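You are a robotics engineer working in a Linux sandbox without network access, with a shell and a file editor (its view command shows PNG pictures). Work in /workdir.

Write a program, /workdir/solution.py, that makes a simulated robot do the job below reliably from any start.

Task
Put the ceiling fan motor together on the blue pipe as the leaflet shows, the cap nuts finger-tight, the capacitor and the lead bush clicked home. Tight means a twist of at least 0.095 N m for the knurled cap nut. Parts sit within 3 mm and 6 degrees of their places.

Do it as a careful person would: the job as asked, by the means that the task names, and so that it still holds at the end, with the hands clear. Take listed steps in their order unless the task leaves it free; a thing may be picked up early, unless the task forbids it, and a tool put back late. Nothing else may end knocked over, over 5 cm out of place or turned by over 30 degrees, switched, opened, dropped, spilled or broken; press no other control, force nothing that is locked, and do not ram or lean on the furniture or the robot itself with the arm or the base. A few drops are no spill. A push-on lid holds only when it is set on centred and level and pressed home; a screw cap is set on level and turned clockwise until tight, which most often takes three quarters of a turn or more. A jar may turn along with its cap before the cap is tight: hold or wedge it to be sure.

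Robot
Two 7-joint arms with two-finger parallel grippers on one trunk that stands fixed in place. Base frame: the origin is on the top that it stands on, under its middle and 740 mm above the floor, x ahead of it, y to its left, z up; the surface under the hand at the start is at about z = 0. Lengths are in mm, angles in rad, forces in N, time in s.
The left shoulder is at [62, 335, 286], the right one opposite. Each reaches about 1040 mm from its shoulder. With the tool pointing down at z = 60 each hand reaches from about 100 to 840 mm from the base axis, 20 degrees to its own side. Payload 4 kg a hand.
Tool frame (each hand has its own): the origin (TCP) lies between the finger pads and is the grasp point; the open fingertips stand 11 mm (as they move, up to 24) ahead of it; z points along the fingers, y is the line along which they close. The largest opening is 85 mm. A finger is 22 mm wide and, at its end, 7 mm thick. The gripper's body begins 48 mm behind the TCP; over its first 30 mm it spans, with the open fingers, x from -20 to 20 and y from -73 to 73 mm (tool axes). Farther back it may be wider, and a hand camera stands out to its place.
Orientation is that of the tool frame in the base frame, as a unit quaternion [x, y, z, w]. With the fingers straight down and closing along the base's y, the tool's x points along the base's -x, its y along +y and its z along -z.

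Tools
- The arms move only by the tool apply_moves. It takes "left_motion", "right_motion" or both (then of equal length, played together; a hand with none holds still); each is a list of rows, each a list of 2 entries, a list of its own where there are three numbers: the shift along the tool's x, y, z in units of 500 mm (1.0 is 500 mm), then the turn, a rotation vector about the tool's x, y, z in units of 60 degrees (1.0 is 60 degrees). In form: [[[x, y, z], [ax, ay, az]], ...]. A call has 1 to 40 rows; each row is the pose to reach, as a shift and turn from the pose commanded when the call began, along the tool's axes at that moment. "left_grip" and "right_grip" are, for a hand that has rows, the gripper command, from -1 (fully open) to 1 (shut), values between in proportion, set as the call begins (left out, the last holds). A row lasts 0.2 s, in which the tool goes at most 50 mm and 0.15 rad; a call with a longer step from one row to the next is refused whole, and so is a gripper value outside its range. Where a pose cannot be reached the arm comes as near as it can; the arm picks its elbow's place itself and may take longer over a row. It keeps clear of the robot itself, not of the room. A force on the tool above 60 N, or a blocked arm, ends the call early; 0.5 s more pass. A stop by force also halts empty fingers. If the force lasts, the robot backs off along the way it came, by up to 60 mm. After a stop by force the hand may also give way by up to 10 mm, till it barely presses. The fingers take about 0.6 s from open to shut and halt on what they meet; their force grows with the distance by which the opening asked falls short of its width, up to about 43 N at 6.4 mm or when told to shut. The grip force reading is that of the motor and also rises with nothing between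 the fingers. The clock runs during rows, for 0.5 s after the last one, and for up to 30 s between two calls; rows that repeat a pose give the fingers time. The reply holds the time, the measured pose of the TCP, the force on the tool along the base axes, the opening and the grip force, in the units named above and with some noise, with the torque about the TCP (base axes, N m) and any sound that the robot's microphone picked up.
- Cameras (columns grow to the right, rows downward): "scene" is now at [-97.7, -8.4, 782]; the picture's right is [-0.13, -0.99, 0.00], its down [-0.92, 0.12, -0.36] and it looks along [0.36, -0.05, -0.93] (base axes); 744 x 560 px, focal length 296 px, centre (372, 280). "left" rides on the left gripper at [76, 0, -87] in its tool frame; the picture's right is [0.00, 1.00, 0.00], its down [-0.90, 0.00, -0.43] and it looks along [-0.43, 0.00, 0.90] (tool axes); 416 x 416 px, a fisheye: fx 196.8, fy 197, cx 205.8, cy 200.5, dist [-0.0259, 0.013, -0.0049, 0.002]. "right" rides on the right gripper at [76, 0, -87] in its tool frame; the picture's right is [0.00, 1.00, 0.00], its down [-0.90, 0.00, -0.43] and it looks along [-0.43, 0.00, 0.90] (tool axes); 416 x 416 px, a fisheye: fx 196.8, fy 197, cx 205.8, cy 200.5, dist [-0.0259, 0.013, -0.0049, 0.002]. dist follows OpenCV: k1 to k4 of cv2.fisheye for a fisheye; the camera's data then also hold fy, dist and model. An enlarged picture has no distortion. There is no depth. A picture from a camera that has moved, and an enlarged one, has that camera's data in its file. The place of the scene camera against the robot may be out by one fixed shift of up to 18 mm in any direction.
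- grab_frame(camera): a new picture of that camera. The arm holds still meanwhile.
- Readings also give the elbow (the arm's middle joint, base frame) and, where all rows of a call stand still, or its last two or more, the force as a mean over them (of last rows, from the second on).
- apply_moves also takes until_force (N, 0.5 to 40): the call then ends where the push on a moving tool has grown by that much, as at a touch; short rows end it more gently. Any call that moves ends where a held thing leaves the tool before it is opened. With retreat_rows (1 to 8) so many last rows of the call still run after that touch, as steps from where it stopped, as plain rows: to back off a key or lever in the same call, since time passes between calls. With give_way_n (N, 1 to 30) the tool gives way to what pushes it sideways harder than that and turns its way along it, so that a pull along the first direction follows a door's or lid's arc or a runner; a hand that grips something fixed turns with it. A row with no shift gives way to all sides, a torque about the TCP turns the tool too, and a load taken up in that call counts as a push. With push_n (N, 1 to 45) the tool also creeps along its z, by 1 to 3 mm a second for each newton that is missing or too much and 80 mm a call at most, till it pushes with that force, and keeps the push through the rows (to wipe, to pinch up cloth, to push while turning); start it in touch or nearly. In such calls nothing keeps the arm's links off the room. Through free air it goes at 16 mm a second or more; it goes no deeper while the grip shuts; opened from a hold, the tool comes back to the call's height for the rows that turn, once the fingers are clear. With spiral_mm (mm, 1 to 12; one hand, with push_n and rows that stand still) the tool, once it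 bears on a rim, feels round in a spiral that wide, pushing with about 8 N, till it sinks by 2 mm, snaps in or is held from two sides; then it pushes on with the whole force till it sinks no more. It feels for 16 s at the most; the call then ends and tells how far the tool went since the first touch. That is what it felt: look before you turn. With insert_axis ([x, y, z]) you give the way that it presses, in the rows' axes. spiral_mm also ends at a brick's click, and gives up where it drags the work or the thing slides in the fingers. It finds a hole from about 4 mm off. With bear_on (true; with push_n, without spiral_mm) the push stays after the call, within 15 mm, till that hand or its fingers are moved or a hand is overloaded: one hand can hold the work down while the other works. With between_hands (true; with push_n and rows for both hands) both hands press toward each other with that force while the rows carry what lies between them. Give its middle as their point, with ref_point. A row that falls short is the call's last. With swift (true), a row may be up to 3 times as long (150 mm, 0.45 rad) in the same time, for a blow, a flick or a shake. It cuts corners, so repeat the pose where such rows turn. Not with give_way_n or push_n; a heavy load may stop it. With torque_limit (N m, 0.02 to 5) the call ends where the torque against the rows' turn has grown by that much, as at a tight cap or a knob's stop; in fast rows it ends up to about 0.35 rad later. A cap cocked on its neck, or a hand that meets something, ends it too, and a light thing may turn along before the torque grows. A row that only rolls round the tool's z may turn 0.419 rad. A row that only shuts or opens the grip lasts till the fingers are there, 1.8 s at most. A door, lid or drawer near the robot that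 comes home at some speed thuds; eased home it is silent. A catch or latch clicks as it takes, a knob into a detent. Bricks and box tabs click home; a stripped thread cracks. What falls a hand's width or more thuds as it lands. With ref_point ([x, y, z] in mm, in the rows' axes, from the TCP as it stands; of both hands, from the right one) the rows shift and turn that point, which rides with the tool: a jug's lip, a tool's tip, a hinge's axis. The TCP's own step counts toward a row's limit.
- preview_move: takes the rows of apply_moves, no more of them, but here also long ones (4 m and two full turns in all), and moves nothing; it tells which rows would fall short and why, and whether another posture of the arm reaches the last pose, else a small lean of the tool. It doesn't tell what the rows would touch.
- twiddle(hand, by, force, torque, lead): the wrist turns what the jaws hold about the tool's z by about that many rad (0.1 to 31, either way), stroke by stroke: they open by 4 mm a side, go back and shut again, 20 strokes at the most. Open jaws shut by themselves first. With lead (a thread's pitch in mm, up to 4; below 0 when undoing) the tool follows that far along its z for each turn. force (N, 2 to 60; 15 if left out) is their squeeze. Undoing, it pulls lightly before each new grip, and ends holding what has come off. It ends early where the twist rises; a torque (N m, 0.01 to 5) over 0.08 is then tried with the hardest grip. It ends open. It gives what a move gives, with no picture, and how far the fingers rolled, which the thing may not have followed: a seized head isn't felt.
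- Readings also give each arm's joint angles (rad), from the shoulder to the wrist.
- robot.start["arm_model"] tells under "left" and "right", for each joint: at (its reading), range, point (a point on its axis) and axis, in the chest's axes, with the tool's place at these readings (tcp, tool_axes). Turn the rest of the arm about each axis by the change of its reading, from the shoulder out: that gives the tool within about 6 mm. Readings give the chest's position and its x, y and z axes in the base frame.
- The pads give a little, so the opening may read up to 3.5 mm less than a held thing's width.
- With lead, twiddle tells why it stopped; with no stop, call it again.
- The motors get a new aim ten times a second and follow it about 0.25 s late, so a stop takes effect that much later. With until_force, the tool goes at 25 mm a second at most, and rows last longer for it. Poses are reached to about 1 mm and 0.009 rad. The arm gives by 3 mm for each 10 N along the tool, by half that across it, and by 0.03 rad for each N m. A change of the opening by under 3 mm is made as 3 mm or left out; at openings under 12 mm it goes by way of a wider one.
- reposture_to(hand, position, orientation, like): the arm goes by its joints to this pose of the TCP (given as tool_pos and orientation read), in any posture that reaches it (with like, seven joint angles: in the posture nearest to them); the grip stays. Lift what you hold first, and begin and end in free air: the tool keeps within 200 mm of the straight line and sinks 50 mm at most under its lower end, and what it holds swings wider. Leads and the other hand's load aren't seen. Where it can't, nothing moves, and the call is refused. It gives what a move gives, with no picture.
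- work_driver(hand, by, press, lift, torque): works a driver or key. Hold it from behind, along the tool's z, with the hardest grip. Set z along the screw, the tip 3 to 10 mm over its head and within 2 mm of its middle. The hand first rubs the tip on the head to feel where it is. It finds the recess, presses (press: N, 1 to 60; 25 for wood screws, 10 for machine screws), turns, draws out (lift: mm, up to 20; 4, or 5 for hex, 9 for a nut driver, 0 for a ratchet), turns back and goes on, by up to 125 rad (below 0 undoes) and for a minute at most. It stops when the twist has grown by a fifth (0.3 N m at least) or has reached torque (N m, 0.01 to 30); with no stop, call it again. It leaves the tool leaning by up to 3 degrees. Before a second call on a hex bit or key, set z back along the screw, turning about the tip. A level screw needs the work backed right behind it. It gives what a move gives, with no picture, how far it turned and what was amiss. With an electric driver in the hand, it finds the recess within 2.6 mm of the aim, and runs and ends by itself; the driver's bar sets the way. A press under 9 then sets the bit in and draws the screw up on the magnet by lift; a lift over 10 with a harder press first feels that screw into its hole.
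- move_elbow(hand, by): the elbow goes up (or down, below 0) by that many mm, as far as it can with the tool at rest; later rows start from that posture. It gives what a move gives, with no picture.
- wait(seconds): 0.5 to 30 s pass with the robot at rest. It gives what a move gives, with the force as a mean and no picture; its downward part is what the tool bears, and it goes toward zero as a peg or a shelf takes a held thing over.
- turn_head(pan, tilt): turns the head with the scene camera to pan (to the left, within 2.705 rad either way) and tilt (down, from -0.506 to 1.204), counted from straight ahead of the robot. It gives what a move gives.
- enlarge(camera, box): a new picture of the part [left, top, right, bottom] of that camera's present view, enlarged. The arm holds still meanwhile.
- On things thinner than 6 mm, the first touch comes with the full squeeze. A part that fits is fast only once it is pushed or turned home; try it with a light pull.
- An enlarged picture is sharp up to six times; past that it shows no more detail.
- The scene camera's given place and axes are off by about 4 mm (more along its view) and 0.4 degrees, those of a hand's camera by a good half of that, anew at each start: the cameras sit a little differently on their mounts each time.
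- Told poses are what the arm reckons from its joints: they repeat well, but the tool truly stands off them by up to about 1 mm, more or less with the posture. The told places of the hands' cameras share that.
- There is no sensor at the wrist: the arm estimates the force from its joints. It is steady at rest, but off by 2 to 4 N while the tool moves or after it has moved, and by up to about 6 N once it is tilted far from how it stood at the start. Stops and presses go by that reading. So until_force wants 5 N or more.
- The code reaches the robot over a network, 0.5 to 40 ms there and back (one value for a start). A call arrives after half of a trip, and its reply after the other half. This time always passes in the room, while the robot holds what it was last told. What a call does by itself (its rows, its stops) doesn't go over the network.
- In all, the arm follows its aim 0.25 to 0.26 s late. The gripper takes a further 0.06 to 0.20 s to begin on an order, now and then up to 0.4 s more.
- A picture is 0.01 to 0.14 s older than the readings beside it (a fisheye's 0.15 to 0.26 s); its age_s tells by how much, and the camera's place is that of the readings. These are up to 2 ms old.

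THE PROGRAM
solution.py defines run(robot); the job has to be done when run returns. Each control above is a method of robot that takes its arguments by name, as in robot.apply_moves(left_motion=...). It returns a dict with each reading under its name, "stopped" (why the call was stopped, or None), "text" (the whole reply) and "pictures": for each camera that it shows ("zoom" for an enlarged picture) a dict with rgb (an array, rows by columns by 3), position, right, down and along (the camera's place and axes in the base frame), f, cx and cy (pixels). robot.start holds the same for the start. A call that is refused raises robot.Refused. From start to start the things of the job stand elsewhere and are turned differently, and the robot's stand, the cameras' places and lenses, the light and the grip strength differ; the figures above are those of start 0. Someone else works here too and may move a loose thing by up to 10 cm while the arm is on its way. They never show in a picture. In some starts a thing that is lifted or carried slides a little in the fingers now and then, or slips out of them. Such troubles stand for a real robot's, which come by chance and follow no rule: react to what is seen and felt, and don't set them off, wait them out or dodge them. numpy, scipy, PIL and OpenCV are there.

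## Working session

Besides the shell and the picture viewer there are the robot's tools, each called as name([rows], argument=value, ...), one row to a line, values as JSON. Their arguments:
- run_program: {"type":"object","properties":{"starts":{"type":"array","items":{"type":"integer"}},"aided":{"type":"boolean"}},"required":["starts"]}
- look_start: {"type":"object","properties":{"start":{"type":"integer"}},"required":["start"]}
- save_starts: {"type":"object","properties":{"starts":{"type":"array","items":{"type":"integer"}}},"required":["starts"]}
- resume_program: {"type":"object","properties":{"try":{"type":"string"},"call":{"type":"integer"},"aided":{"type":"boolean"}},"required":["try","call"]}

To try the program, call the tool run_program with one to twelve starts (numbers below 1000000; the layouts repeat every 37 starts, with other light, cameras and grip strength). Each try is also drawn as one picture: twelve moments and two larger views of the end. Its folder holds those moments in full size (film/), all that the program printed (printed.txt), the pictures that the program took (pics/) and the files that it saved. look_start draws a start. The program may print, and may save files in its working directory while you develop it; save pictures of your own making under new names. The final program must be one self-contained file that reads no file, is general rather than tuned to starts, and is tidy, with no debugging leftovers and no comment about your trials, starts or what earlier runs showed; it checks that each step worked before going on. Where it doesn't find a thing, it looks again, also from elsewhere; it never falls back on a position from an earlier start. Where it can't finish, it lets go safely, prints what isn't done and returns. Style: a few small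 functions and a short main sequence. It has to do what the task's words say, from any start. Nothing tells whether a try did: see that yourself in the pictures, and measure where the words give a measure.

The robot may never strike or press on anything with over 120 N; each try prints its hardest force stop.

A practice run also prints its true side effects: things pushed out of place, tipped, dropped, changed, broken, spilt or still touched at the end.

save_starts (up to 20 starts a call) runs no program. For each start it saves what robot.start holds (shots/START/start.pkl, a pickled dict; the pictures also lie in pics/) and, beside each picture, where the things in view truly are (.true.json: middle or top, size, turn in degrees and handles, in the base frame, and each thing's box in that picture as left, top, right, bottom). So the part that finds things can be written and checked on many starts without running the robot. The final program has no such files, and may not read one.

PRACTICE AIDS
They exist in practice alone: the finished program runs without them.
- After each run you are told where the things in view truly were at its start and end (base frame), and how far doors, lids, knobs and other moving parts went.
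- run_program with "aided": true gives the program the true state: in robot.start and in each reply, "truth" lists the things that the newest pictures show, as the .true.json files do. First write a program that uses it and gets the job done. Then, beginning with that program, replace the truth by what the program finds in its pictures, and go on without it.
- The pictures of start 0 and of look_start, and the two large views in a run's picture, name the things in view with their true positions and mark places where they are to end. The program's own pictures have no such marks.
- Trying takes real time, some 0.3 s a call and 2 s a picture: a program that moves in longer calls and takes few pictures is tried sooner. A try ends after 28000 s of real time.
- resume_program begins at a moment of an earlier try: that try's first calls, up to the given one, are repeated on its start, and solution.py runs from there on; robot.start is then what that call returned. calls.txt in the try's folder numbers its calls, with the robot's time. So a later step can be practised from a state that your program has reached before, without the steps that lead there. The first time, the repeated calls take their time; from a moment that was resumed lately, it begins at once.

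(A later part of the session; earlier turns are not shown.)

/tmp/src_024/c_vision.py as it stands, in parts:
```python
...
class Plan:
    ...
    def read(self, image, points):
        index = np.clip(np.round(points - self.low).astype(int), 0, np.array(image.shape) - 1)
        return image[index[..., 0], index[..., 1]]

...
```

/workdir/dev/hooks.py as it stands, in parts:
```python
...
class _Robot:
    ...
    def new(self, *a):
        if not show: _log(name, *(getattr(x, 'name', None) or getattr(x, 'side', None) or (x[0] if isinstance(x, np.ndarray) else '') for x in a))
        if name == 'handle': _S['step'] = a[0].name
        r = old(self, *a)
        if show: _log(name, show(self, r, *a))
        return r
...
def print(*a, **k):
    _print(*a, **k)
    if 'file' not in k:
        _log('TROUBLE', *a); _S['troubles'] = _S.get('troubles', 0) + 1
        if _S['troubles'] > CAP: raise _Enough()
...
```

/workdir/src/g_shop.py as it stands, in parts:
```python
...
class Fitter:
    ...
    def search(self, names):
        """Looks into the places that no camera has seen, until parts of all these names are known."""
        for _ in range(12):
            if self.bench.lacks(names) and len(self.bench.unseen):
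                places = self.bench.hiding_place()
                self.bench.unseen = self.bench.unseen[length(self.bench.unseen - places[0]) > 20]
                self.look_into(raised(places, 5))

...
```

```bash
cd /workdir && cat dev/hooks.py dev/inject.py; cat /tmp/L; ls runs | tail -30; ls runs/024_start21
```

```text
# ================= development hooks
import pickle, sys, time, traceback
np.set_printoptions(precision=1, suppress=True, linewidth=200)
_LOG = open('log.txt', 'w'); _FITS = []; _S = {'n': 0, 't': 0, 'truth': []}
def _log(*a): print('%4d %6.0f' % (_S['n'], _S['t']), *a, file=_LOG, flush=True)
def _p(pose): return '[%.1f %.1f %.1f | tilt %.1f yaw %.1f]' % (*at(pose), np.degrees(np.arccos(min(1, abs(pose[2, 2])))), np.degrees(heading(pose)))
class _Robot:
    def __init__(s, r): s.r = r; s.Refused = r.Refused; s.start = r.start
    def __getattr__(s, name):
        def f(**k):
            try: rep = getattr(s.r, name)(**k)
            except s.Refused as e: _log('   REFUSED', name, e, np.array(k.get('position', 0)), np.array(k.get('like', 0))); raise
            _S['n'] += 1; _S['t'] = rep.get('time', _S['t'])
            for v in (rep.get('pictures') or {}).values(): v['id'] = _S['n']
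            side = k.get('hand') or next((a for a in ('left', 'right') if a + '_motion' in k), None)
            extra = {a: (round(b, 2) if isinstance(b, float) else b) for a, b in k.items() if a in ('until_force', 'spiral_mm', 'left_grip', 'right_grip', 'by', 'camera')}
            if side and side + '_tool_pos' in rep:
                _log('    .', name[:5], side[0], extra or '', np.array(rep[side + '_tool_pos']), 'F', np.array(rep[side + '_ft_force']), 'gap', rep[side + '_finger_gap'], 'gf', rep[side + '_gripper_force'], rep['stopped'] or '', ('HEARD' + rep['text'].partition('heard:')[2][:40].split('\n')[0]) if 'heard:' in rep['text'] else '')
            else: _log('    .', name[:5], extra or '', rep['text'][:150] if name == 'preview_move' and 'short' in rep['text'] else '')
            if rep.get('truth') and rep.get('pictures'): _S['truth'] = rep['truth']
            return rep
        return f
def _near(pose):
    T = [t for t in _S['truth'] if 'centre' in t]
    if not T: return ''
    t = min(T, key=lambda t: length(np.array(t['centre']) - at(pose) - (0, 0, t['size'][2] / 2)))
    return 'TRUTH %s %s foot %s tilt %s yaw %s' % (t['name'][-12:], t['centre'], t['foot_top_z'][0], t['tilt'], t['yaw'])
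_fit = fit
def fit(model, spread, reach):
    x, q = _fit(model, spread, reach); who = sys._getframe(1).f_code.co_name
    if who == 'refine': who = sys._getframe(2).f_code.co_name
    a, b = model(0 * x), model(x)
    strip = lambda v: {k: w for k, w in v.items() if k != 'rgb'}
    _FITS.append(dict(who=who, q=q, x=x, step=_S.get('step'), before=[(strip(v), p, e) for v, p, e in a], after=[(strip(v), p, e) for v, p, e in b]))
    pickle.dump(_FITS, open('fits.pkl', 'wb'))
    _log('  fit', who, 'q %.2f' % q, 'x', ' '.join('%.2f' % v if s > .15 else '%.3f' % v for v, s in zip(x, spread)), _p(b[0][1]), _near(b[0][1]))
    return x, q
def _trace(cls, name, show=None):
    old = getattr(cls, name)
    def new(self, *a):
        if not show: _log(name, *(getattr(x, 'name', None) or getattr(x, 'side', None) or (x[0] if isinstance(x, np.ndarray) else '') for x in a))
        if name == 'handle': _S['step'] = a[0].name
        r = old(self, *a)
        if show: _log(name, show(self, r, *a))
        return r
    setattr(cls, name, new)
for _n in "search", "handle", "look_into", 'survey', 'set_down', 'put', 'confirm', 'calibrate', 'empty_pipe': _trace(Fitter, _n)
_trace(Bench, 'set_site', lambda b, r, *a: _p(b.site))
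_trace(Bench, 'update', lambda b, r, *a: '; '.join('%s %.0f,%.0f %d' % (t.name, *at(t.pose)[:2], 100 * t.score) for t in b.loose))
_trace(Fitter, 'prepare', lambda f, r: (_p(f.bench.housing.pose), f.head_error, [a.lens_error * (1, 1, 1, 1e3, 1e3, 1e3) for a in f.arms]))
_trace(Fitter, 'sight', lambda f, g, *a: '%s %s %s tool %s' % (g.arm.side, g.part.name, _p(g.part.pose), _p(g.pose)))
_TRUE = {'black bearing': 'black-sealed', 'blue bearing': 'blue-sealed', 'stator': 'fan stator', 'spacer': 'spacer', 'cover': 'cover', 'washer': 'washer', 'nut': 'cap nut', 'clip': 'clip', 'capacitor': 'running', 'bush': 'bush', 'housing': 'housing'}
def _same(thing):
    T = [t for t in _S['truth'] if 'centre' in t and _TRUE[thing.part] in t['name'] and not t['name'].endswith(('rest', 'rail'))]
    mid = carry(thing.pose, (19 * (thing.name == 'clip'), 0, thing.kind.height / 2))
    t = min(T, key=lambda t: length(np.array(t['centre']) - mid), default=None)
    return (length(np.array(t['centre']) - mid), 'TRUE %s foot %s tilt %s' % (t['centre'], t['foot_top_z'][0], t['tilt'])) if t else (-1, 'not listed')
_tumbled = tumbled
def tumbled(views, thing):
    pose = _tumbled(views, thing); _log('  tumbled', thing.name, _p(thing.pose), '->', _p(pose), 'axis', pose[:3, 2] * 100, '%.1f %s' % _same(Thing(thing.name, pose))); return pose
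_is_seated = is_seated
def is_seated(arm, thing):
    ok = _is_seated(arm, thing); d, text = _same(thing)
    _log('  seated', thing.name, ok, '%.1f' % d, text, 'DISAGREES' * int(d >= 0 and ok != (d < 4)))
    return ok
_print = print
def print(*a, **k):
    _print(*a, **k)
    if 'file' not in k:
        _log('TROUBLE', *a); _S['troubles'] = _S.get('troubles', 0) + 1
        if _S['troubles'] > CAP: raise _Enough()
class _Enough(BaseException): pass
if FAST:
    for _s in STEPS:
        if _s.finish == 'screw': _s.home = 95.3
    def screw(arm, step): arm.call('twiddle', hand=arm.side, by=3, force=15, torque=.15, lead=.8)
if UPTO is not None: STEPS = STEPS[:UPTO]
_STATES = {}; _install = Fitter.install
def _save(f, step):
    b = f.bench; T = lambda ts: [(t.name, t.pose, t.score) for t in ts]
    if step in STEPS:
        _STATES[STEPS.index(step)] = dict(call=_S['n'], bench={k: v for k, v in vars(b).items() if k not in ('loose', 'fixed', 'housing')}, loose=T(b.loose), fixed=T(b.fixed),
            head=f.head_error, arms=[(a.lens_error, a.parked) for a in f.arms])
        pickle.dump(_STATES, open('states.pkl', 'wb'))
def _restore(f):
    import base64, zlib
    st = pickle.loads(zlib.decompress(base64.b64decode(STATE))); b = f.bench = Bench.__new__(Bench); vars(b).update(st['bench'])
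    b.loose, b.fixed = ([Thing(*t) for t in st[k]] for k in ('loose', 'fixed')); b.housing = b.fixed[1]; f.head_error = st['head']
    for a, (e, p) in zip(f.arms, st['arms']): a.lens_error, a.parked = e, p
def install(f, step): _save(f, step); return _install(f, step)
Fitter.install = install
if STATE:
    Fitter.prepare = _restore; Fitter.take_stock = lambda f: None; STEPS = STEPS[FROM:]
_run = run
def run(robot):
    try: _run(_Robot(robot))
    except _Enough: _log('CAP')
    except Exception: _log(traceback.format_exc()); raise
    _log('END')

# ---- fault injection (practice only): opens the fingers on the way, to practise finding fallen parts
_I = {'rng': None, 'phase': None, 'done': set()}
CHANCE = {'black bearing': .3, 'stator': .4, 'spacer': .4, 'blue bearing': .3, 'cover': .5, 'washer': .3, 'nut': .4, 'clip': .6, 'capacitor': .5, 'bush': .7, 'housing': .3}
def _let_go(arm):
    r = _I['rng']; _I['phase'] = None; gap = min(OPEN, arm.load.kind.width + 25)
    goal = shift(*r.normal(0, 25, 2), 30) @ arm.pose @ turn(*r.normal(0, .06, 3))
    arm.call('apply_moves', **{f'{arm.side}_grip': 1 - 2 * gap / OPEN}, **arm.rows(arm.line(goal, 18) + [goal]))
    arm.grip(0); _log('INJECTED', arm.load.name)
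_take_over = Fitter.take_over
def take_over(f, grasp):
    _take_over(f, grasp)
    if _I['rng'] is None: _I['rng'] = np.random.default_rng(int(abs(f.robot.start['left_tool_pos'][0] * 10 + f.robot.start['right_tool_pos'][1] * 1000)))
    key = (grasp.part.part, len(f.bench.fixed)); r = _I['rng']
    if key not in _I['done'] and r.random() < CHANCE[key[0]]: _I['phase'] = r.choice(['lift', 'high', 'motor'], p=[.35, .35, .3]); _I['done'].add(key); _I['fitter'] = f
    elif key[0] != 'capacitor': _I['done'].add(key)
Fitter.take_over = take_over
_glide = Arm.glide
def glide(arm, goal):
    if arm.load and (_I['phase'] == 'lift' and arm.foot() > 45 or _I['phase'] == 'motor' and arm.foot() < 200 and apart(arm.pose, _I['fitter'].bench.site) < 130 and goal[2, 3] < arm.pose[2, 3] + 1):
        _let_go(arm); return 'the held thing left the tool'
    return _glide(arm, goal)
Arm.glide = glide
_jump = Arm.jump
def jump(arm, pose):
    if arm.load and _I['phase'] == 'high':
        _let_go(arm); raise Failed('the held thing left the tool')
    return _jump(arm, pose)
Arm.jump = jump
#!/bin/bash
# L run_start from to [width]
awk -v a=$2 -v b=$3 '$1>=a && $1<=b' /workdir/runs/$1/log.txt | grep -v -E '\. enlar|\. previ *$| update |turn_|grab_' | sed 's/; the commanded pose.*one//; s/ 0\.000//g; s/ -0\.000//g; s/^ *\([0-9]*\) *[0-9]* */\1 /; s/ gf [0-9.]*//' | cut -c1-${4:-190}
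020_start5
020_start6
020_start7
021_start3
022_start11
022_start14
022_start15
022_start18
022_start19
022_start3
022_start39
022_start41
022_start42
022_start45
023_start11
023_start18
023_start19
023_start3
024_start20
024_start21
024_start22
024_start23
024_start24
024_start25
024_start26
024_start27
024_start28
024_start29
024_start30
024_start31
calls.txt
film
film.png
fits.pkl
log.txt
pics
printed.txt
solution.py
states.pkl
```

```bash
cd /workdir && sed -n 215,335p src/g_shop.py; /tmp/L 024_start21 485 520; echo; /tmp/L 024_start24 485 512; echo; /tmp/L 024_start30 290 312
```

```text
    def table_plan(self):
        for arm in self.arms:
            park(self.bench, arm)
        self.robot.turn_head(pan=0, tilt=1.204)
        self.head = self.robot.grab_frame(camera='scene')['pictures']['scene']
        tiles = [self.head_view(raised(middle + patch((-265, 265), (-255, 255)), 0))
                 for middle in patch((110, 620), (-440, 40, 520))]
        return Plan(tiles + [dict(self.head, position=self.head['position'] + self.head_error)], (-200, -750), (1000, 800))

    def survey(self):
        self.bench.start_over(self.table_plan())

    def prepare(self):
        """Finds the housing, learns from it how the three cameras sit, and then finds the parts."""
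        self.bench = Bench(self.table_plan())
        housing = self.bench.housing
        view = self.head_view(carry(housing.pose, raised(ring(100), housing.kind.level)))
        from_head = refine([view], housing.pose, housing.kind.edges, (6, 6, 12, 0, 0, 0), 4)[0]
        for arm in self.arms:
            self.calibrate(arm)
        self.head_error += at(self.bench.housing.pose) - at(from_head)
        self.survey()

    def calibrate(self, arm):
        """Looks at the empty housing from four sides: that gives its place and the error of the hand's camera."""
        pose, kind, views = self.bench.housing.pose, KINDS['housing'], []
        away = at(pose) - arm.shoulder
        for twist, back, height in (-2.36, 0, 215), (-.79, 70, 200), (.79, 0, 135), (2.36, 0, 215):
            tool = shift(*at(pose)[:2], height) @ pointing(np.arctan2(away[1], away[0]) + twist) @ shift(x=-back)
            if arm.joints_for(tool) is not None:
                self.travel(arm, tool)
                views.append(arm.look(carry(pose, raised(ring(90 if views else 120), kind.level))))
            if len(views) == 1:
                for _, found in Plan(views, at(pose)[:2] - 200, at(pose)[:2] + 200).find(HOUSING_ON_PIPE)[:1]:
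                    pose = at_height(found, ON_PIPE) @ turn(z=heading(pose))
        if len(views) > 2:
            x, quality = fit(lambda x: [(corrected(view, x[:6]), shift(*x[6:]) @ pose, kind.edges) for view in views],
                             (2, 2, 2, .004, .004, .004, 4, 4), 14)
            if quality < .5:
                raise Failed('the housing does not look as it should')
            arm.lens_error += x[:6]
            views = [corrected(view, x[:6]) for view in views]
            pose = turned_to_studs(views, shift(*x[6:]) @ pose, STEEL, 59)
            self.bench.set_site(refine(views, pose, STUD_ENDS, (0, 0, 0, 0, 0, .02), 2)[0])

    def vantage(self, points, arms=()):
        """Takes a hand, one of these if it can, to a new place from which most of the points are seen."""
        choice = viewpoint(self.bench, arms, points, self.eyes) or viewpoint(self.bench, self.arms, points, self.eyes)
        if not choice:
            raise Failed('there is no place to look from')
        arm, pose = choice
        self.eyes.append(arm.camera(pose)['position'])
        self.travel(arm, pose)
        arm.grip(OPEN)
        return arm

    def look_into(self, points, arms=()):
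        """Takes in what lies round the first of these points."""
        xy = points[0, :2]
        try:
            view = self.vantage(points, arms).look(raised(xy + ring(125), points[0, 2] / 2))
        except Failed as trouble:
            return print(f'looking: {trouble}')
        self.bench.update(Plan([view], xy - 190, xy + 190))
        self.bench.mark_seen(view['position'], xy)

    def search(self, names):
        """Looks into the places that no camera has seen, until parts of all these names are known."""
        for _ in range(12):
            if self.bench.lacks(names) and len(self.bench.unseen):
                places = self.bench.hiding_place()
                self.bench.unseen = self.bench.unseen[length(self.bench.unseen - places[0]) > 20]
                self.look_into(raised(places, 5))

    def study(self, thing):
        """Finds what a plan does not show: how a big or a fallen part leans, and where it has its studs or holes."""
        kind, fallen = thing.kind, thing.name in self.bench.upset - {'capacitor', 'stator'}
        count = 3 if fallen else {'cover': 1, 'housing': 2, 'leaning stator': 2}.get(thing.name, 0)
        top, views = carry(thing.pose, kind.height * UP), []
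        for _ in range(count):
            arm = self.vantage(round_about(top, 10), [self.at_work()]) if views else self.at_work()
            views.append(arm.look(np.vstack([round_about(at(thing.pose), 1.3 * kind.radius + 10), round_about(top, kind.radius)])))
        if fallen:
            thing.pose = tumbled(views, thing)
            if kind.mouth and thing.pose[2, 2] > .8 and clearness(views, thing.pose[None], [kind.mouth], .8)[0] < .2:
                thing.name = 'upturned ' + thing.name
        if thing.name == 'cover':
            pose = refine(views, thing.pose, kind.edges[:1], (3, 3, fallen, .02 * fallen, .02 * fallen, 0), 5)[0]
            thing.pose = turned_to_studs(views, pose, -RED, 2)
        if thing.name == 'housing':
            thing.pose = turned_to_studs(views, refine(views, thing.pose, kind.edges, (6, 6, 6, .1, .1, 0), 8)[0], STEEL, 59)
        if thing.name == 'leaning stator':
            thing.name = 'stator'
            thing.pose = refine(views, tilted_stator(views, thing.pose), thing.kind.edges, (2, 2, 2, .03, .03, 0), 4)[0]

    # ------------------------------------------------------------ planning

    def plan_fit(self, arm, load, step):
        """The seat, turned as suits the arm best, or None if the load cannot be fitted as it is held."""
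        if step.aside or load.name != step.name or -load.pose[2, 2] < np.cos(load.kind.lean):
            return None
        seats = [step.seat(self.bench.site, yaw) for yaw in step.yaws]
        options = [(self.doubt(arm, seat @ inv(load.pose)), seat) for seat in seats]
        return cheapest(options, lambda seat, _: path_cost(
            self.bench, arm, way_to_fit(seat, step, load), load.kind.width + SPARE, self.bench.loose))

    def plan_rest(self, arm, load):
        """The tool pose that stands the load on a free place where both hands can take it again, or None."""
        bench, gap, release = self.bench, load.kind.width + SPARE, letting_go(load)
        _, part, grip, _ = min(ways_to_hold(Thing(load.name, np.eye(4))), key=lambda way: way[0])

        def further_cost(place, limit):
            cost = path_cost(bench, arm, [place @ release, lifted(place @ release, load)], gap, bench.loose)
            if cost > limit:
                return cost
            again = [path_cost(bench, other, [place @ part.pose @ grip, lifted(place @ part.pose @ grip)], gap, bench.loose)
                     for other in self.arms]
            return cost + min(*again, 40) + min(max(again), 20) / 4

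        yaws = [heading(bench.site)] if load.name == 'housing' else FULL_TURN[::2]
485 sight left nut [526.4 79.3 0.0 | tilt 0.0 yaw 0.0] tool [526.4 79.3 27.7 | tilt 0.0 yaw -165.0]
486 . repos l  [526.6  79.7 217.8] F [ 1.3 -1.4 -0.9] gap 84.9  
488 . apply l {'left_grip': 0.4} [526.7  79.6 217.6] F [ 1.3 -1.6 -1. ] gap 26.1  
489 . apply l  [526.1  79.6  87.8] F [ 0.8 -0.4  0.7] gap 26.1  
490 fit locate q 0.90 x 0.96 0.42 0.003 [527.4 79.7 0.0 | tilt 0.0 yaw -0.0] TRUTH rled cap nut [526.0, 80.0, 8.0] foot 0.0 tilt 0 yaw 119.0
491 . apply l  [526.7  79.1  77.7] F [ 1.1 -1.3  1.1] gap 26.1  
492 . apply l {'until_force': 8} [527.6  79.5  27.1] F [ 2.1 -0.5  1. ] gap 26.1  
493 . apply l {'left_grip': 1.0} [527.7  79.7  28. ] F [ 2.1 -0.8  0.5] gap 13.2  
494 . apply l  [527.9  79.6  88. ] F [ 0.9 -0.5 -1.5] gap 13.2  
495 . apply l  [527.9  79.9 218.1] F [ 0.3 -1.  -0.8] gap 13.2  
495 put left nut [ -0.5  -0.9   0.  390.8]
496 . repos l  [375.2  32.9 217.6] F [ 1.5 -0.7 -0.3] gap 12.9  
497 . apply l  [374.8  33.4 151.7] F [-0.1 -0.7 -0.4] gap 12.9  
498 fit measure q 0.82 x 0.37 0.04 0.06 [375.3 32.9 123.6 | tilt 0.2 yaw 119.9] TRUTH rled cap nut [376.0, 33.0, 131.0] foot 124.0 tilt 1 yaw -116.0
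499 fit aimed_seat q 0.22 x 0.58 -0.46 -0.01 -0.003 [444.7 -36.7 38.0 | tilt 0.0 yaw 179.8] TRUTH otor housing [447.0, -35.0, 68.0] foot 38.0 tilt 0 yaw 180.0
500 . apply l  [391.2  16.9 150.6] F [-0.9  0.  -0.9] gap 12.9  
501 . apply l  [391.2  17.2 129.8] F [ 0.2 -0.7  0.1] gap 12.9  
502 . apply l {'until_force': 7.0} [391.5  17.3 125.3] F [-0.2 -0.6  1.3] gap 12.9 stopped in row 5 (left hand): the force on the tool changed by as much as was asked; the commanded pose now
503 . twidd l {'by': 25} [391.8  18.2 122.3] F [-0.1 -1.   0.3] gap 0.0 the grip shut on nothing HEARD thud
504 . apply l  [391.2  17.9 217.8] F [ 0.1 -0.1 -0.4] gap 0.0  
504 TROUBLE nut: it did not run down tight
505 . wait  
505 survey
506 . repos l  [329.6 329.9 339.6] F [ 2.4  0.1 -1. ] gap 0.0  
507 . repos l  [549.4 330.  619.9] F [ 0.7 -0.7 -1.2] gap 0.0  
515 look_into [575.3  62.3  18. ] 
516 . repos l  [330.  330.  340.6] F [ 1.2 -1.4  1.1] gap 0.0  
517 . repos l  [546.5  78.6 214.2] F [ 0.8 -1.   0.7] gap 0.0  
518 . apply l {'left_grip': -1.0} [546.8  78.6 215. ] F [ 1.  -1.4 -0.3] gap 85.2  

486 . apply r {'right_grip': 0.4} [254.8 -45.6 217.6] F [-0.1  1.3  0. ] gap 25.7  
487 . apply r  [254.9 -44.9  87.5] F [ 0.5 -1.4  0.8] gap 25.7  
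488 fit locate q 0.95 x -0.37 0.29 0.002 [254.3 -44.9 0.0 | tilt 0.0 yaw -0.0] TRUTH rled cap nut [254.0, -45.0, 8.0] foot 0.0 tilt 0 yaw -50.0
489 . apply r  [254.  -44.8  78.2] F [ 0.8 -0.3  0.3] gap 25.7  
490 . apply r {'until_force': 8} [254.3 -44.6  27.4] F [-1.6 -0.4  1.1] gap 25.7  
491 . apply r {'right_grip': 1.0} [254.2 -44.7  27.5] F [-1.3 -0.7  0.9] gap 12.9  
492 . apply r  [255.  -44.8  87.8] F [-1.2 -0.9 -0.3] gap 12.9  
493 . apply r  [254.2 -44.9 217.3] F [-1.3 -0.5 -1. ] gap 12.9  
493 put right nut [  0.3  -1.    0.  332.2]
494 . repos r  [316.3 -74.8 217.5] F [-1.5  0.4  0.9] gap 12.9  
495 . apply r  [316.3 -75.2 150.2] F [-1.4 -0.5  0.3] gap 12.9  
496 fit measure q 0.50 x -1.03 0.11 -0.12 -0.002 [315.8 -75.9 122.8 | tilt 0.1 yaw 75.2] TRUTH rled cap nut [316.0, -75.0, 131.0] foot 123.0 tilt 0 yaw 25.0
496 fit measure q 0.65 x -1.33 0.29 0.12 -0.006 [315.7 -76.2 122.6 | tilt 0.2 yaw 75.2] TRUTH rled cap nut [316.0, -75.0, 131.0] foot 123.0 tilt 0 yaw 25.0
496 fit measure q 0.23 x -2.52 0.03 -0.33 -0.006 [314.7 -76.9 120.0 | tilt 0.2 yaw 75.2] TRUTH rled cap nut [316.0, -75.0, 131.0] foot 123.0 tilt 0 yaw 25.0
496 fit measure q 0.18 x 0.17 0.03 0.02 0.001 [316.6 -74.9 116.7 | tilt 0.1 yaw 75.2] TRUTH rled cap nut [316.0, -75.0, 131.0] foot 123.0 tilt 0 yaw 25.0
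496 fit measure q 0.17 x -0.82 0.03 -0.11 -0.004 [315.9 -75.7 113.8 | tilt 0.1 yaw 75.2] TRUTH rled cap nut [316.0, -75.0, 131.0] foot 123.0 tilt 0 yaw 25.0
497 fit aimed_seat q 1.00 x 0.25 -0.29 0.00 0.012 [386.0 -6.3 38.0 | tilt 0.0 yaw -89.4] TRUTH otor housing [386.0, -6.0, 68.0] foot 38.0 tilt 0 yaw -90.0
498 . apply r  [333.8 -59.  150.9] F [-1.9  0.9 -0.2] gap 12.9  
499 . apply r  [333.  -59.2 129.3] F [-1.7 -0.2  0.8] gap 12.9  
500 . apply r {'until_force': 7.0} [334.5 -58.8 123.6] F [-1.4 -0.5  5.3] gap 13.5  
501 . twidd r {'by': 25} [333.5 -59.4 121.4] F [-1.2 -0.4  1. ] gap 0.0 the grip shut on nothing HEARD thud
502 . apply r  [332.7 -60.1 217.6] F [-1.3 -1.1 -1.6] gap 0.0  
502 TROUBLE nut: it did not run down tight
503 . wait  
503 survey
504 . repos r  [ 330.2 -329.8  340. ] F [-0.7 -0.1 -0.4] gap 0.0  
505 . repos r  [ 550.  -330.   620.7] F [-3.4  0.7 -0.2] gap 0.0  

290 . apply r  [224.7  64.5  87.3] F [0.2 0.6 0.6] gap 25.7  
291 fit locate q 0.93 x -0.55 0.06 0.002 [223.9 64.6 0.0 | tilt 0.0 yaw -0.0] TRUTH rled cap nut [224.0, 64.0, 8.0] foot 0.0 tilt 0 yaw -6.0
292 . apply r  [223.6  65.   77.7] F [-0.4  0.1  2. ] gap 25.7  
293 . apply r {'until_force': 8} [224.1  65.2  27.4] F [-2.7 -0.5  3.2] gap 25.7  
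294 . apply r {'right_grip': 1.0} [224.1  65.1  27.4] F [-2.7 -0.6  3.2] gap 13.7  
295 . apply r  [223.8  64.5  88.2] F [-1.7 -0.5  1.1] gap 13.7  
296 . apply r  [223.8  65.2 216.9] F [-0.4 -2.3  1.3] gap 13.7  
296 put right nut [  0.7   0.7   0.  438.3]
297 . repos r  [422.9  58.5 216.9] F [-2.2 -0.6  1.1] gap 13.7  
298 . apply r  [422.8  57.4 150.3] F [-2.  -0.1  2.7] gap 13.7  
299 fit measure q 0.35 x 0.34 -0.04 0.05 [423.0 57.3 122.9 | tilt 0.3 yaw -44.9] TRUTH rled cap nut [423.0, 57.0, 131.0] foot 123.0 tilt 0 yaw -53.0
299 fit measure q 0.65 x -1.68 -0.52 2.75 0.001 -0.043 [421.7 59.3 120.1 | tilt 2.2 yaw -44.9] TRUTH rled cap nut [423.0, 57.0, 131.0] foot 123.0 tilt 0 yaw -53.0
299 fit measure q 0.30 x -1.46 -0.11 -0.20 0.001 -0.003 [421.8 58.6 120.1 | tilt 0.1 yaw -44.9] TRUTH rled cap nut [423.0, 57.0, 131.0] foot 123.0 tilt 0 yaw -53.0
299 fit measure q 0.23 x 0.04 -0.04 0.01 [422.8 57.5 116.9 | tilt 0.3 yaw -44.9] TRUTH rled cap nut [423.0, 57.0, 131.0] foot 123.0 tilt 0 yaw -53.0
299 fit measure q 0.18 x -0.09 0.03 -0.01 [422.6 57.5 113.9 | tilt 0.2 yaw -44.9] TRUTH rled cap nut [423.0, 57.0, 131.0] foot 123.0 tilt 0 yaw -53.0
300 fit aimed_seat q 0.78 x 0.68 -0.49 -0.00 0.004 [385.5 95.6 38.0 | tilt 0.0 yaw -89.7] TRUTH otor housing [385.0, 95.0, 68.0] foot 38.0 tilt 0 yaw -90.0
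301 . apply r  [439.6  41.7 153.7] F [-2.3  0.6  0.9] gap 13.7  
302 . apply r  [439.7  40.7 131.7] F [-0.3 -0.9  2.8] gap 13.7  
303 . apply r {'until_force': 7.0} [439.6  42.1 125.2] F [-0.5 -1.5  4.2] gap 13.7  
304 . twidd r {'by': 25} [439.3  42.1 122.4] F [-1.3 -1.6  1.3] gap 0.0 the grip shut on nothing 
305 . apply r  [439.4  41.9 220. ] F [-1.3  0.7 -0.2] gap 0.0  
305 TROUBLE nut: it did not run down tight
306 . wait  
306 survey
307 . repos r  [ 329.6 -330.5  340.2] F [-0.6  1.1  1.6] gap 0.0  
308 . repos r  [ 549.6 -330.   620.1] F [ 0.  -1.5  1.5] gap 0.0  
```

```bash
cd /workdir && cat > /tmp/nuts.py <<'E'
import re,glob,sys
for run in sorted(glob.glob('/workdir/runs/0*_start*')):
    if run.split('/')[-1][:3] not in sys.argv[1:]: continue
    try: L=open(run+'/log.txt').read().split('\n')
    except: continue
    zp=None; st=None
    def vec(s): return [float(x) for x in s.split()]
    for i,l in enumerate(L):
        m=re.search(r"_grip': 1.0\} \[(.*?)\]",l)
        if m: zp=vec(m.group(1))[2]
        if re.search(r' put \w+ nut',l): st=dict(meas=[],feel=[])
        if st is None: continue
        if 'fit measure' in l: st['meas'].append(re.search(r'q (\S+) x (\S+ \S+ \S+)',l).groups())
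        if 'fit aimed' in l: st['aim']=re.search(r'q (\S+) x (\S+ \S+)',l).groups()
        m=re.search(r"apply \w \{'(until_force|spiral_mm)': \S+\} \[(.*?)\] F \[(.*?)\] gap (\S+) gf \S+ *(\w*)",l)
        if m: st['feel'].append('%s %.1f Fz %.1f %s'%(m.group(1)[:1],vec(m.group(2))[2]-zp,vec(m.group(3))[2],m.group(5)[:4]))
        m=re.search(r"twidd \w \{.*?\} \[(.*?)\] F \[(.*?)\] gap (\S+) gf \S+ *(.*)",l)
        if m:
            best=max(st['meas'])
            print(run.split('/')[-1],l[:4],'meas',st['meas'][0][0],best,'aim',st['aim'],st['feel'],'-> %.1f'%(vec(m.group(1))[2]-zp),m.group(4)[:30]); st=None
E
python3 /tmp/nuts.py 024 022 023 021 020 | sed "s/'//g" | cut -c1-220
```

```text
020_start1  409 meas 0.67 (0.67, -0.18 -0.03 -0.05) aim (0.83, -1.07 -1.00) [u 95.7 Fz 6.4 ] -> 94.1 
020_start1  438 meas 0.78 (0.78, -0.57 -0.09 -0.05) aim (1.00, 0.17 0.02) [u 95.7 Fz 2.4 ] -> 94.2 
020_start1  484 meas 0.77 (0.77, -0.11 -0.12 -0.01) aim (0.97, -0.06 0.18) [u 96.0 Fz 5.2 ] -> 94.1 
020_start1  530 meas 0.70 (0.70, -0.62 -0.06 -0.10) aim (0.90, 0.32 -0.17) [u 96.1 Fz 2.8 ] -> 94.7 
020_start10  420 meas 0.58 (0.58, -0.09 0.16 -0.03) aim (0.72, 0.37 0.44) [u 95.4 Fz 1.1 stop] -> 92.5 
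020_start10  447 meas 0.78 (0.78, 0.21 0.08 0.05) aim (0.97, 0.35 0.42) [u 95.8 Fz 0.7 stop] -> 92.9 
020_start10  474 meas 0.82 (0.82, 0.36 -0.17 0.02) aim (0.97, -0.37 0.51) [u 95.8 Fz 5.8 ] -> 94.0 
020_start10  501 meas 0.75 (0.75, -0.64 0.01 -0.07) aim (1.00, 0.44 0.12) [u 95.6 Fz 1.6 stop] -> 93.6 
020_start12  392 meas 0.73 (0.73, -0.18 0.11 -0.01) aim (0.97, -1.03 -1.36) [u 95.9 Fz 4.6 ] -> 92.9 
020_start12  422 meas 0.57 (0.73, -2.48 0.05 -0.30) aim (0.98, -0.05 0.06) [u 97.2 Fz 5.2 ] -> 92.9 
020_start12  449 meas 0.50 (0.53, -1.05 0.39 2.73) aim (0.73, 0.19 -0.26) [u 96.2 Fz 1.2 stop] -> 92.8 
020_start12  498 meas 0.63 (0.63, -0.51 -0.15 -0.08) aim (1.00, 0.02 -0.71) [u 95.4 Fz 6.5 ] -> 92.1 
020_start5  492 meas 0.78 (0.78, 0.64 -0.10 0.11) aim (0.98, -0.42 -0.71) [u 95.6 Fz 3.3 ] -> 93.9 
020_start5  519 meas 0.80 (0.80, -0.12 0.02 -0.04) aim (1.00, 0.11 -0.06) [u 96.2 Fz 6.1 ] -> 94.9 
020_start5  540 meas 0.07 (0.73, -0.84 0.16 -0.08) aim (1.00, 0.60 0.06) [u -5.0 Fz 2.9 ] -> -1.6 the grip shut on nothing 
020_start5  577 meas 0.52 (0.60, -1.49 -0.19 -0.79) aim (0.47, -0.55 -0.83) [u 102.2 Fz -0.1 stop] -> 105.6 the grip shut on nothing HEARD
020_start5  658 meas 0.43 (0.47, 0.48 0.28 -0.10) aim (0.25, -1.34 -1.75) [u 104.2 Fz 2.7 stop, s 84.3 Fz 0.7 stop] -> 83.2 the grip shut on nothing 
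020_start5  730 meas 0.18 (0.28, 0.18 -0.04 0.03) aim (0.35, 0.36 0.47) [u 105.9 Fz 1.6 stop, s 98.9 Fz -0.2 stop, u 94.2 Fz -1.1 ] -> 102.6 the grip shut on nothing 
020_start6  304 meas 0.62 (0.62, 0.40 -0.18 0.04) aim (0.90, 0.56 0.82) [u 96.1 Fz 2.0 stop] -> 93.5 
020_start6  337 meas 0.75 (0.75, 0.16 -0.18 0.03) aim (1.00, 0.04 0.32) [u 97.1 Fz 2.7 stop] -> 94.4 
020_start6  364 meas 0.47 (0.47, 0.36 -0.10 0.04) aim (0.93, -0.36 0.54) [u 95.8 Fz 2.3 stop] -> 92.9 
020_start6  410 meas 0.72 (0.72, 0.18 0.07 0.00) aim (0.72, -0.52 0.47) [u 95.7 Fz 4.2 ] -> 93.0 
020_start7  300 meas 0.78 (0.78, -0.34 0.08 -0.03) aim (1.00, -0.37 -0.39) [u 95.8 Fz 4.5 ] -> 92.7 
020_start7  327 meas 0.77 (0.77, 1.17 -0.04 0.12) aim (0.88, -0.07 -0.32) [u 95.8 Fz 3.9 ] -> 93.1 
020_start7  373 meas 0.37 (0.72, -1.35 -0.50 0.65) aim (0.82, -0.26 0.30) [u 95.8 Fz 4.1 ] -> 92.6 
020_start7  422 meas 0.73 (0.73, -0.16 -0.15 -0.04) aim (0.67, -0.36 0.08) [u 95.6 Fz 0.5 stop] -> 93.5 
022_start11  329 meas 0.63 (0.63, -0.39 -0.15 -0.05) aim (0.83, 0.02 0.37) [u 96.1 Fz 4.5 ] -> 95.5 
022_start11  354 meas 0.42 (0.47, -1.09 -0.37 1.13) aim (1.00, 0.59 0.81) [u 95.9 Fz 0.7 stop] -> 95.5 
022_start11  379 meas 0.33 (0.45, -0.22 -0.41 0.84) aim (1.00, -1.24 1.24) [u 93.9 Fz 1.5 stop] -> 93.6 
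022_start11  405 meas 0.32 (0.43, 0.28 -0.51 0.24) aim (1.00, -1.57 1.24) [u 95.9 Fz 4.7 ] -> 93.3 
022_start14  293 meas 0.72 (0.72, 0.33 0.03 0.02) aim (0.82, 1.40 2.05) [u 95.8 Fz 0.2 stop] -> 95.6 
022_start14  318 meas 0.78 (0.78, 0.55 -0.02 0.09) aim (0.97, 1.91 1.72) [u 95.6 Fz 4.6 ] -> 95.3 
022_start14  345 meas 0.63 (0.63, 0.11 -0.01 -0.00) aim (0.90, 0.48 0.49) [u 95.9 Fz -0.3 stop] -> 95.8 
022_start14  389 meas 0.72 (0.72, -0.56 0.07 -0.07) aim (0.60, -0.14 0.07) [u 96.0 Fz -0.8 stop] -> 95.4 
022_start15  603 meas 0.22 (0.22, 0.30 0.02 0.04) aim (0.25, 0.52 -0.01) [u 97.7 Fz 3.1 stop] -> 95.3 the grip shut on nothing 
022_start15  646 meas 0.40 (0.55, -1.14 -0.44 0.91) aim (0.62, -0.22 -0.01) [u 95.6 Fz 1.5 stop] -> 95.2 
022_start15  671 meas 0.62 (0.62, -1.05 -0.03 -0.08) aim (0.75, -0.08 0.05) [u 95.9 Fz 2.4 stop] -> 95.4 
022_start18  481 meas 0.68 (0.68, -0.32 -0.11 -0.06) aim (0.78, -0.40 -0.37) [u 96.0 Fz 5.9 ] -> 93.3 
022_start18  657 meas 0.67 (0.67, -0.42 -0.11 -0.04) aim (0.97, -0.21 -0.21) [u 95.6 Fz 0.9 stop] -> 95.1 
022_start18  684 meas 0.48 (0.63, -0.08 -0.46 0.78) aim (0.90, -0.48 0.37) [u 95.3 Fz 4.0 ] -> 94.0 
022_start18  709 meas 0.73 (0.73, 0.53 -0.16 0.05) aim (1.00, -0.60 0.45) [u 96.0 Fz -1.2 stop] -> 96.3 
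022_start19  347 meas 0.47 (0.52, -1.31 0.33 -0.20) aim (0.85, -0.36 -0.45) [u 96.6 Fz 0.3 stop] -> 96.3 
022_start19  375 meas 0.58 (0.72, -1.00 -0.40 0.48) aim (0.80, -0.97 -0.53) [u 95.2 Fz 1.2 stop] -> 94.4 
022_start19  400 meas 0.72 (0.72, 0.11 0.06 0.00) aim (0.85, -0.93 0.39) [u 96.6 Fz 1.2 stop] -> 95.4 
022_start19  469 meas 0.62 (0.62, -0.40 0.05 -0.07) aim (0.95, -0.32 -0.17) [u 95.5 Fz 5.5 ] -> 93.7 
022_start3  346 meas 0.23 (0.43, 1.01 -0.62 0.08) aim (1.00, -0.05 -0.25) [u 95.8 Fz 1.6 stop] -> 95.4 
022_start3  371 meas 0.42 (0.57, 0.33 -0.43 -1.21) aim (0.87, -0.20 -0.21) [u 95.8 Fz 1.2 stop] -> 95.4 
022_start3  399 meas 0.52 (0.68, -0.56 -0.43 1.48) aim (0.92, 0.01 -0.38) [u 95.9 Fz 1.0 stop] -> 95.5 
022_start3  450 meas 0.57 (0.73, 0.64 -0.38 -1.06) aim (1.00, -0.22 0.10) [u 95.7 Fz 2.8 stop] -> 95.1 
022_start42  415 meas 0.38 (0.40, -1.31 0.09 -0.19) aim (0.95, 0.40 0.89) [u 95.8 Fz 0.4 stop] -> 95.4 
022_start42  440 meas 0.50 (0.55, -0.21 0.43 0.67) aim (0.97, 1.31 0.29) [u 95.9 Fz 0.4 stop] -> 95.7 
022_start42  468 meas 0.70 (0.70, 0.43 -0.05 0.02) aim (0.83, 1.42 -0.18) [u 95.8 Fz 3.7 stop] -> 95.3 
022_start42  512 meas 0.72 (0.72, -1.13 0.03 -0.17) aim (0.72, 0.12 -0.34) [u 97.0 Fz 2.8 stop] -> 96.5 
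022_start45  442 meas 0.57 (0.57, 0.48 -0.03 0.09) aim (1.00, -1.24 -1.34) [u 95.8 Fz 2.6 stop] -> 95.0 
022_start45  467 meas 0.67 (0.67, 0.36 0.13 0.06) aim (0.82, -1.79 -1.25) [u 95.9 Fz 2.0 stop] -> 94.9 
022_start45  492 meas 0.57 (0.62, -0.77 -0.25 0.96) aim (1.00, -0.82 -0.29) [u 95.4 Fz 0.5 stop] -> 94.7 
022_start45  520 meas 0.68 (0.68, -0.43 -0.09 -0.07) aim (0.77, 0.18 -0.02) [u 95.8 Fz 5.3 ] -> 93.3 
023_start11  690 meas 0.70 (0.70, -0.82 -0.18 -0.08) aim (0.90, -0.19 -0.44) [u 95.9 Fz 5.6 ] -> 93.5 
023_start11  747 meas 0.68 (0.68, -0.40 -0.01 -0.08) aim (1.00, -0.08 -0.22) [u 95.6 Fz 6.9 ] -> 93.7 
023_start11  802 meas 0.33 (0.55, -0.61 -0.48 0.69) aim (1.00, -0.66 -0.40) [u 95.4 Fz 2.1 stop] -> 95.0 
023_start11  901 meas 0.78 (0.78, -0.45 0.11 -0.04) aim (0.87, -0.03 -0.28) [u 95.5 Fz 0.3 stop] -> 95.0 
023_start18  460 meas 0.65 (0.65, -0.22 0.04 -0.06) aim (0.65, -0.04 0.21) [u 95.0 Fz 1.9 ] -> 94.6 
023_start18  494 meas 0.68 (0.68, -0.51 -0.06 -0.09) aim (1.00, -0.09 0.01) [u 95.6 Fz 2.7 ] -> 92.8 
023_start18  557 meas 0.73 (0.73, -0.27 -0.12 -0.03) aim (0.92, -0.22 0.17) [u 95.4 Fz 3.7 stop] -> 95.2 
023_start18  619 meas 0.72 (0.72, -0.46 0.04 -0.09) aim (1.00, -0.07 -0.44) [u 95.4 Fz -0.4 stop] -> 94.6 
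023_start19  382 meas 0.38 (0.70, -1.49 -0.49 2.39) aim (0.80, -0.06 0.44) [u 97.6 Fz 2.8 ] -> 95.8 
023_start19  438 meas 0.75 (0.75, -0.42 0.08 -0.07) aim (0.90, -0.22 0.22) [u 95.5 Fz 1.1 stop] -> 95.2 
023_start19  503 meas 0.83 (0.83, 0.68 -0.12 0.12) aim (0.97, 0.68 0.87) [u 96.6 Fz 0.6 stop] -> 96.3 
023_start19  615 meas 0.70 (0.70, 0.24 -0.08 0.00) aim (1.00, 0.33 -0.01) [u 95.8 Fz 6.9 ] -> 93.1 
023_start3  458 meas 0.75 (0.75, -0.14 -0.10 -0.04) aim (0.83, -0.27 0.15) [u 95.3 Fz 5.8 ] -> 93.1 
023_start3  522 meas 0.70 (0.70, -0.01 0.15 0.01) aim (0.83, 0.23 -0.14) [u 95.8 Fz 1.9 stop] -> 95.3 
023_start3  552 meas 0.45 (0.52, -1.13 -0.28 0.37) aim (0.87, 0.11 0.32) [u 95.5 Fz 2.7 stop] -> 94.9 
023_start3  640 meas 0.72 (0.72, -0.73 -0.22 -0.11) aim (0.82, 0.30 0.23) [u 96.3 Fz 0.3 stop] -> 95.8 
024_start20  303 meas 0.48 (0.48, -1.26 -0.03 -0.16) aim (0.72, 0.78 -0.72) [u 96.0 Fz 0.5 stop] -> 95.9 
024_start20  332 meas 0.73 (0.73, -0.76 -0.04 -0.11) aim (0.90, -0.38 0.05) [u 95.6 Fz 0.8 stop] -> 95.9 
024_start20  363 meas 0.28 (0.48, -1.47 -0.50 1.61) aim (1.00, 0.39 0.21) [u 95.8 Fz 0.7 stop] -> 95.3 
024_start20  395 meas 0.77 (0.77, 0.49 -0.11 0.08) aim (0.88, -1.04 -0.80) [u 96.1 Fz 0.2 stop] -> 93.7 
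024_start21  445 meas 0.65 (0.65, -0.25 -0.18 -0.06) aim (0.78, 1.74 0.92) [u 96.0 Fz 0.4 stop] -> 94.1 
024_start21  474 meas 0.43 (0.55, -1.91 0.32 2.63) aim (1.00, 2.19 1.38) [u 97.2 Fz 2.8 ] -> 96.1 
024_start21  503 meas 0.82 (0.82, 0.37 0.04 0.06) aim (0.22, 0.58 -0.46) [u 97.3 Fz 1.3 stop] -> 94.3 the grip shut on nothing HEARD
024_start21  542 meas 0.63 (0.63, 0.01 0.09 0.02) aim (0.80, 1.69 -0.35) [u 95.9 Fz 3.9 ] -> 93.8 
024_start21  576 meas 0.75 (0.75, 0.82 0.04 0.08) aim (0.83, 1.63 -0.42) [u 95.5 Fz 3.3 ] -> 93.6 
024_start23  305 meas 0.50 (0.53, -1.35 -0.24 1.30) aim (0.85, 0.60 0.13) [u 95.4 Fz 2.3 stop] -> 92.8 
024_start23  334 meas 0.42 (0.68, -2.05 -0.38 2.71) aim (1.00, 0.60 -0.48) [u 97.5 Fz 2.6 ] -> 94.5 
024_start23  363 meas 0.65 (0.65, 0.84 0.19 0.16) aim (1.00, 1.49 1.54) [u 95.9 Fz 2.6 stop] -> 93.4 
024_start23  411 meas 0.70 (0.70, -0.42 0.08 -0.03) aim (0.98, 1.41 1.21) [u 95.0 Fz 2.9 ] -> 92.5 
024_start24  443 meas 0.70 (0.70, -0.03 0.14 -0.04) aim (0.80, 0.14 -0.10) [u 95.4 Fz 4.7 ] -> 94.5 
024_start24  472 meas 0.78 (0.78, 0.53 0.06 0.07) aim (0.98, 0.60 -0.66) [u 96.9 Fz -0.6 stop] -> 95.3 
024_start24  501 meas 0.50 (0.65, -1.33 0.29 0.12) aim (1.00, 0.25 -0.29) [u 96.1 Fz 5.3 ] -> 93.9 the grip shut on nothing HEARD
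024_start24  564 meas 0.73 (0.73, -0.28 0.16 -0.03) aim (0.87, 0.19 -0.11) [u 95.5 Fz 1.2 stop] -> 92.9 
024_start24  656 meas 0.35 (0.52, 0.35 0.50 -0.86) aim (0.67, 0.03 -0.18) [u 95.9 Fz 0.9 stop] -> 93.2 
024_start25  307 meas 0.57 (0.68, -1.18 0.38 1.94) aim (0.92, 0.17 0.05) [u 95.4 Fz 2.0 ] -> 93.5 
024_start25  336 meas 0.30 (0.48, 1.14 -0.62 0.09) aim (0.95, 0.18 -0.20) [u 96.2 Fz 4.8 ] -> 92.6 
024_start25  365 meas 0.67 (0.67, 0.19 -0.15 0.05) aim (0.78, -0.09 -0.20) [u 95.4 Fz 3.1 stop] -> 92.4 
024_start25  413 meas 0.72 (0.72, 0.43 -0.14 0.05) aim (0.83, -0.13 -0.05) [u 95.9 Fz 2.4 stop] -> 92.9 
024_start27  584 meas 0.42 (0.63, -1.57 -0.18 3.17) aim (0.83, 0.48 -0.42) [u 97.3 Fz 3.0 ] -> 93.9 
024_start27  613 meas 0.77 (0.77, 0.35 -0.14 0.11) aim (1.00, 0.94 -0.73) [u 95.8 Fz 0.7 stop] -> 92.5 
024_start27  648 meas 0.82 (0.82, 0.17 -0.13 0.06) aim (1.00, 0.38 1.37) [u 95.9 Fz 2.5 stop] -> 92.8 
024_start27  697 meas 0.75 (0.75, -0.29 -0.07 -0.05) aim (1.00, 1.06 0.32) [u 95.8 Fz 4.3 ] -> 93.8 
024_start30  304 meas 0.35 (0.65, -1.68 -0.52 2.75) aim (0.78, 0.68 -0.49) [u 97.8 Fz 4.2 ] -> 95.0 the grip shut on nothing 
024_start30  343 meas 0.73 (0.73, 0.25 0.07 0.06) aim (0.85, -0.02 -0.14) [u 95.7 Fz 2.7 stop] -> 93.7 
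024_start30  384 meas 0.52 (0.60, -2.03 0.32 2.83) aim (0.92, 0.08 -0.16) [u 95.5 Fz 4.2 stop] -> 93.0 
024_start30  442 meas 0.75 (0.75, 0.45 -0.01 0.09) aim (0.95, 0.39 0.38) [u 96.1 Fz 6.9 ] -> 93.2 
024_start31  445 meas 0.60 (0.75, 0.09 -0.08 0.04) aim (0.92, 1.07 -0.55) [u 97.6 Fz 4.6 ] -> 94.1 
024_start31  474 meas 0.85 (0.85, -0.09 -0.04 0.01) aim (0.90, 0.89 -0.97) [u 96.0 Fz 1.7 stop] -> 93.5 
024_start31  503 meas 0.75 (0.75, 0.07 0.03 0.03) aim (0.97, 0.67 -0.27) [u 95.5 Fz 2.9 stop] -> 92.7 
024_start31  534 meas 0.42 (0.43, -1.46 0.05 -0.19) aim (0.90, 0.18 0.21) [u 94.4 Fz 5.8 ] -> 91.9 
```

```bash
cd /workdir && cat /tmp/F.py; cat dev/lib.py; python3 /tmp/F.py 024_start21 498 499 4 380; cp /tmp/m.png /tmp/m1.png; python3 /tmp/F.py 024_start24 496 497 4 380; cp /tmp/m.png /tmp/m2.png;  python3 /tmp/F.py 024_start30 299 300 4 380; python3 -c "
from PIL import Image
ims=[Image.open(f) for f in ('/tmp/m1.png','/tmp/m2.png','/tmp/m.png')]
W=max(i.width for i in ims);H=sum(i.height for i in ims)
o=Image.new('RGB',(W,H));y=0
for i in ims: o.paste(i,(0,y));y+=i.height
o.save('/tmp/m3.png');print(o.size)"
```

```text
exec(open('/workdir/dev/lib.py').read())
run,a,b=sys.argv[1],int(sys.argv[2]),int(sys.argv[3]); seen=set()
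F=pickle.load(open(f'/workdir/runs/{run}/fits.pkl','rb')); best={}
for f in F:
    for v,_,_ in f['after']:
        if a<=v['id']<=b and f['q']>=best.get(v['id'],{'q':-1})['q']: best[v['id']]=f
print(show_fits(run,lambda f,i: i in best and f['q']==best[i]['q'] and not (i in seen or seen.add(i)),cols=int(sys.argv[4]) if len(sys.argv)>4 else 5,size=int(sys.argv[5]) if len(sys.argv)>5 else 330))
import glob, pickle, json, sys, time
import numpy as np
from PIL import Image, ImageDraw
for _f in sorted(glob.glob('/workdir/src/*.py')): exec(compile(open(_f).read(),_f,'exec'))
np.set_printoptions(precision=2,suppress=True,linewidth=220)
def load(path):
    c=json.load(open(path+'.json'))
    for k in('position','right','down','along'): c[k]=np.array(c[k])
    c['rgb']=np.array(Image.open(path+'.png').convert('RGB')); return c
def overlay(view,items,size=416,text=''):
    k=size/view['rgb'].shape[1]; im=Image.fromarray((255*(view['rgb']/255)**.7).astype(np.uint8)).resize((size,int(view['rgb'].shape[0]*k)),Image.LANCZOS); d=ImageDraw.Draw(im)
    for pose,edges in items:
        for u,v in project(view,outline(view,pose,edges)[0])*k: d.ellipse([u-1,v-1,u+.5,v+.5],fill=(0,255,255))
    d.text((2,2),text,fill=(255,255,0)); return im
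def sheet(ims,cols,out='/tmp/m.png'):
    w,h=max(i.width for i in ims),max(i.height for i in ims); M=Image.new('RGB',(w*cols,h*((len(ims)+cols-1)//cols)))
    for k,i in enumerate(ims): M.paste(i,(k%cols*w,k//cols*h))
    M.save(out)
NAMES={'black-sealed bearing':'black bearing','blue-sealed bearing':'blue bearing','rewound fan stator':'stator','brass spacer':'spacer','brown top cover':'cover','red fibre washer':'washer','knurled cap nut':'nut','capacitor clip':'clip','white running capacitor':'lying capacitor','black lead bush':'bush','studded rotor housing':'housing'}
import os
def pics(run): return [f[:-4] for f in sorted(glob.glob(f'/workdir/runs/{run}/pics/*.png'),key=lambda f:int(os.path.basename(f).split('_')[0])) if not os.path.basename(f).startswith('000')]
def pic_of(run):
    """call number of the log -> picture path"""
    ids=[int(l.split()[0]) for l in open(f'/workdir/runs/{run}/log.txt') if ' . enlar' in l or ' . grab_' in l]
    return dict(zip(ids,pics(run)))
def ortho(views,low,high,level=10,k=1,gain=1.3):
    xy=np.stack(np.meshgrid(np.arange(low[0],high[0],1/k),np.arange(low[1],high[1],1/k),indexing='ij'),-1)
    pts=np.dstack([xy,np.full(xy.shape[:2],level)]); im=np.full(pts.shape,np.nan,np.float32)
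    for v in views: im=np.where(np.isnan(im),colours_at(v,project(v,pts)),im)
    return Image.fromarray(np.clip(np.exp(np.nan_to_num(im))*gain,0,255).astype(np.uint8)[::-1,::-1])
def show_fits(run,pick,cols=4,size=380,out='/tmp/m.png',which='after'):
    P=pic_of(run); ims=[]
    for f in pickle.load(open(f'/workdir/runs/{run}/fits.pkl','rb')):
        for v,p,e in f[which]:
            if pick(f,v['id']): ims.append(overlay(dict(v,rgb=load(P[v['id']])['rgb']),[(p,e)],size,'%d %s %s q%.2f'%(v['id'],f['step'],f['who'],f['q'])))
    sheet(ims,cols,out); return len(ims)
2
2
2
(1520, 1140)
```

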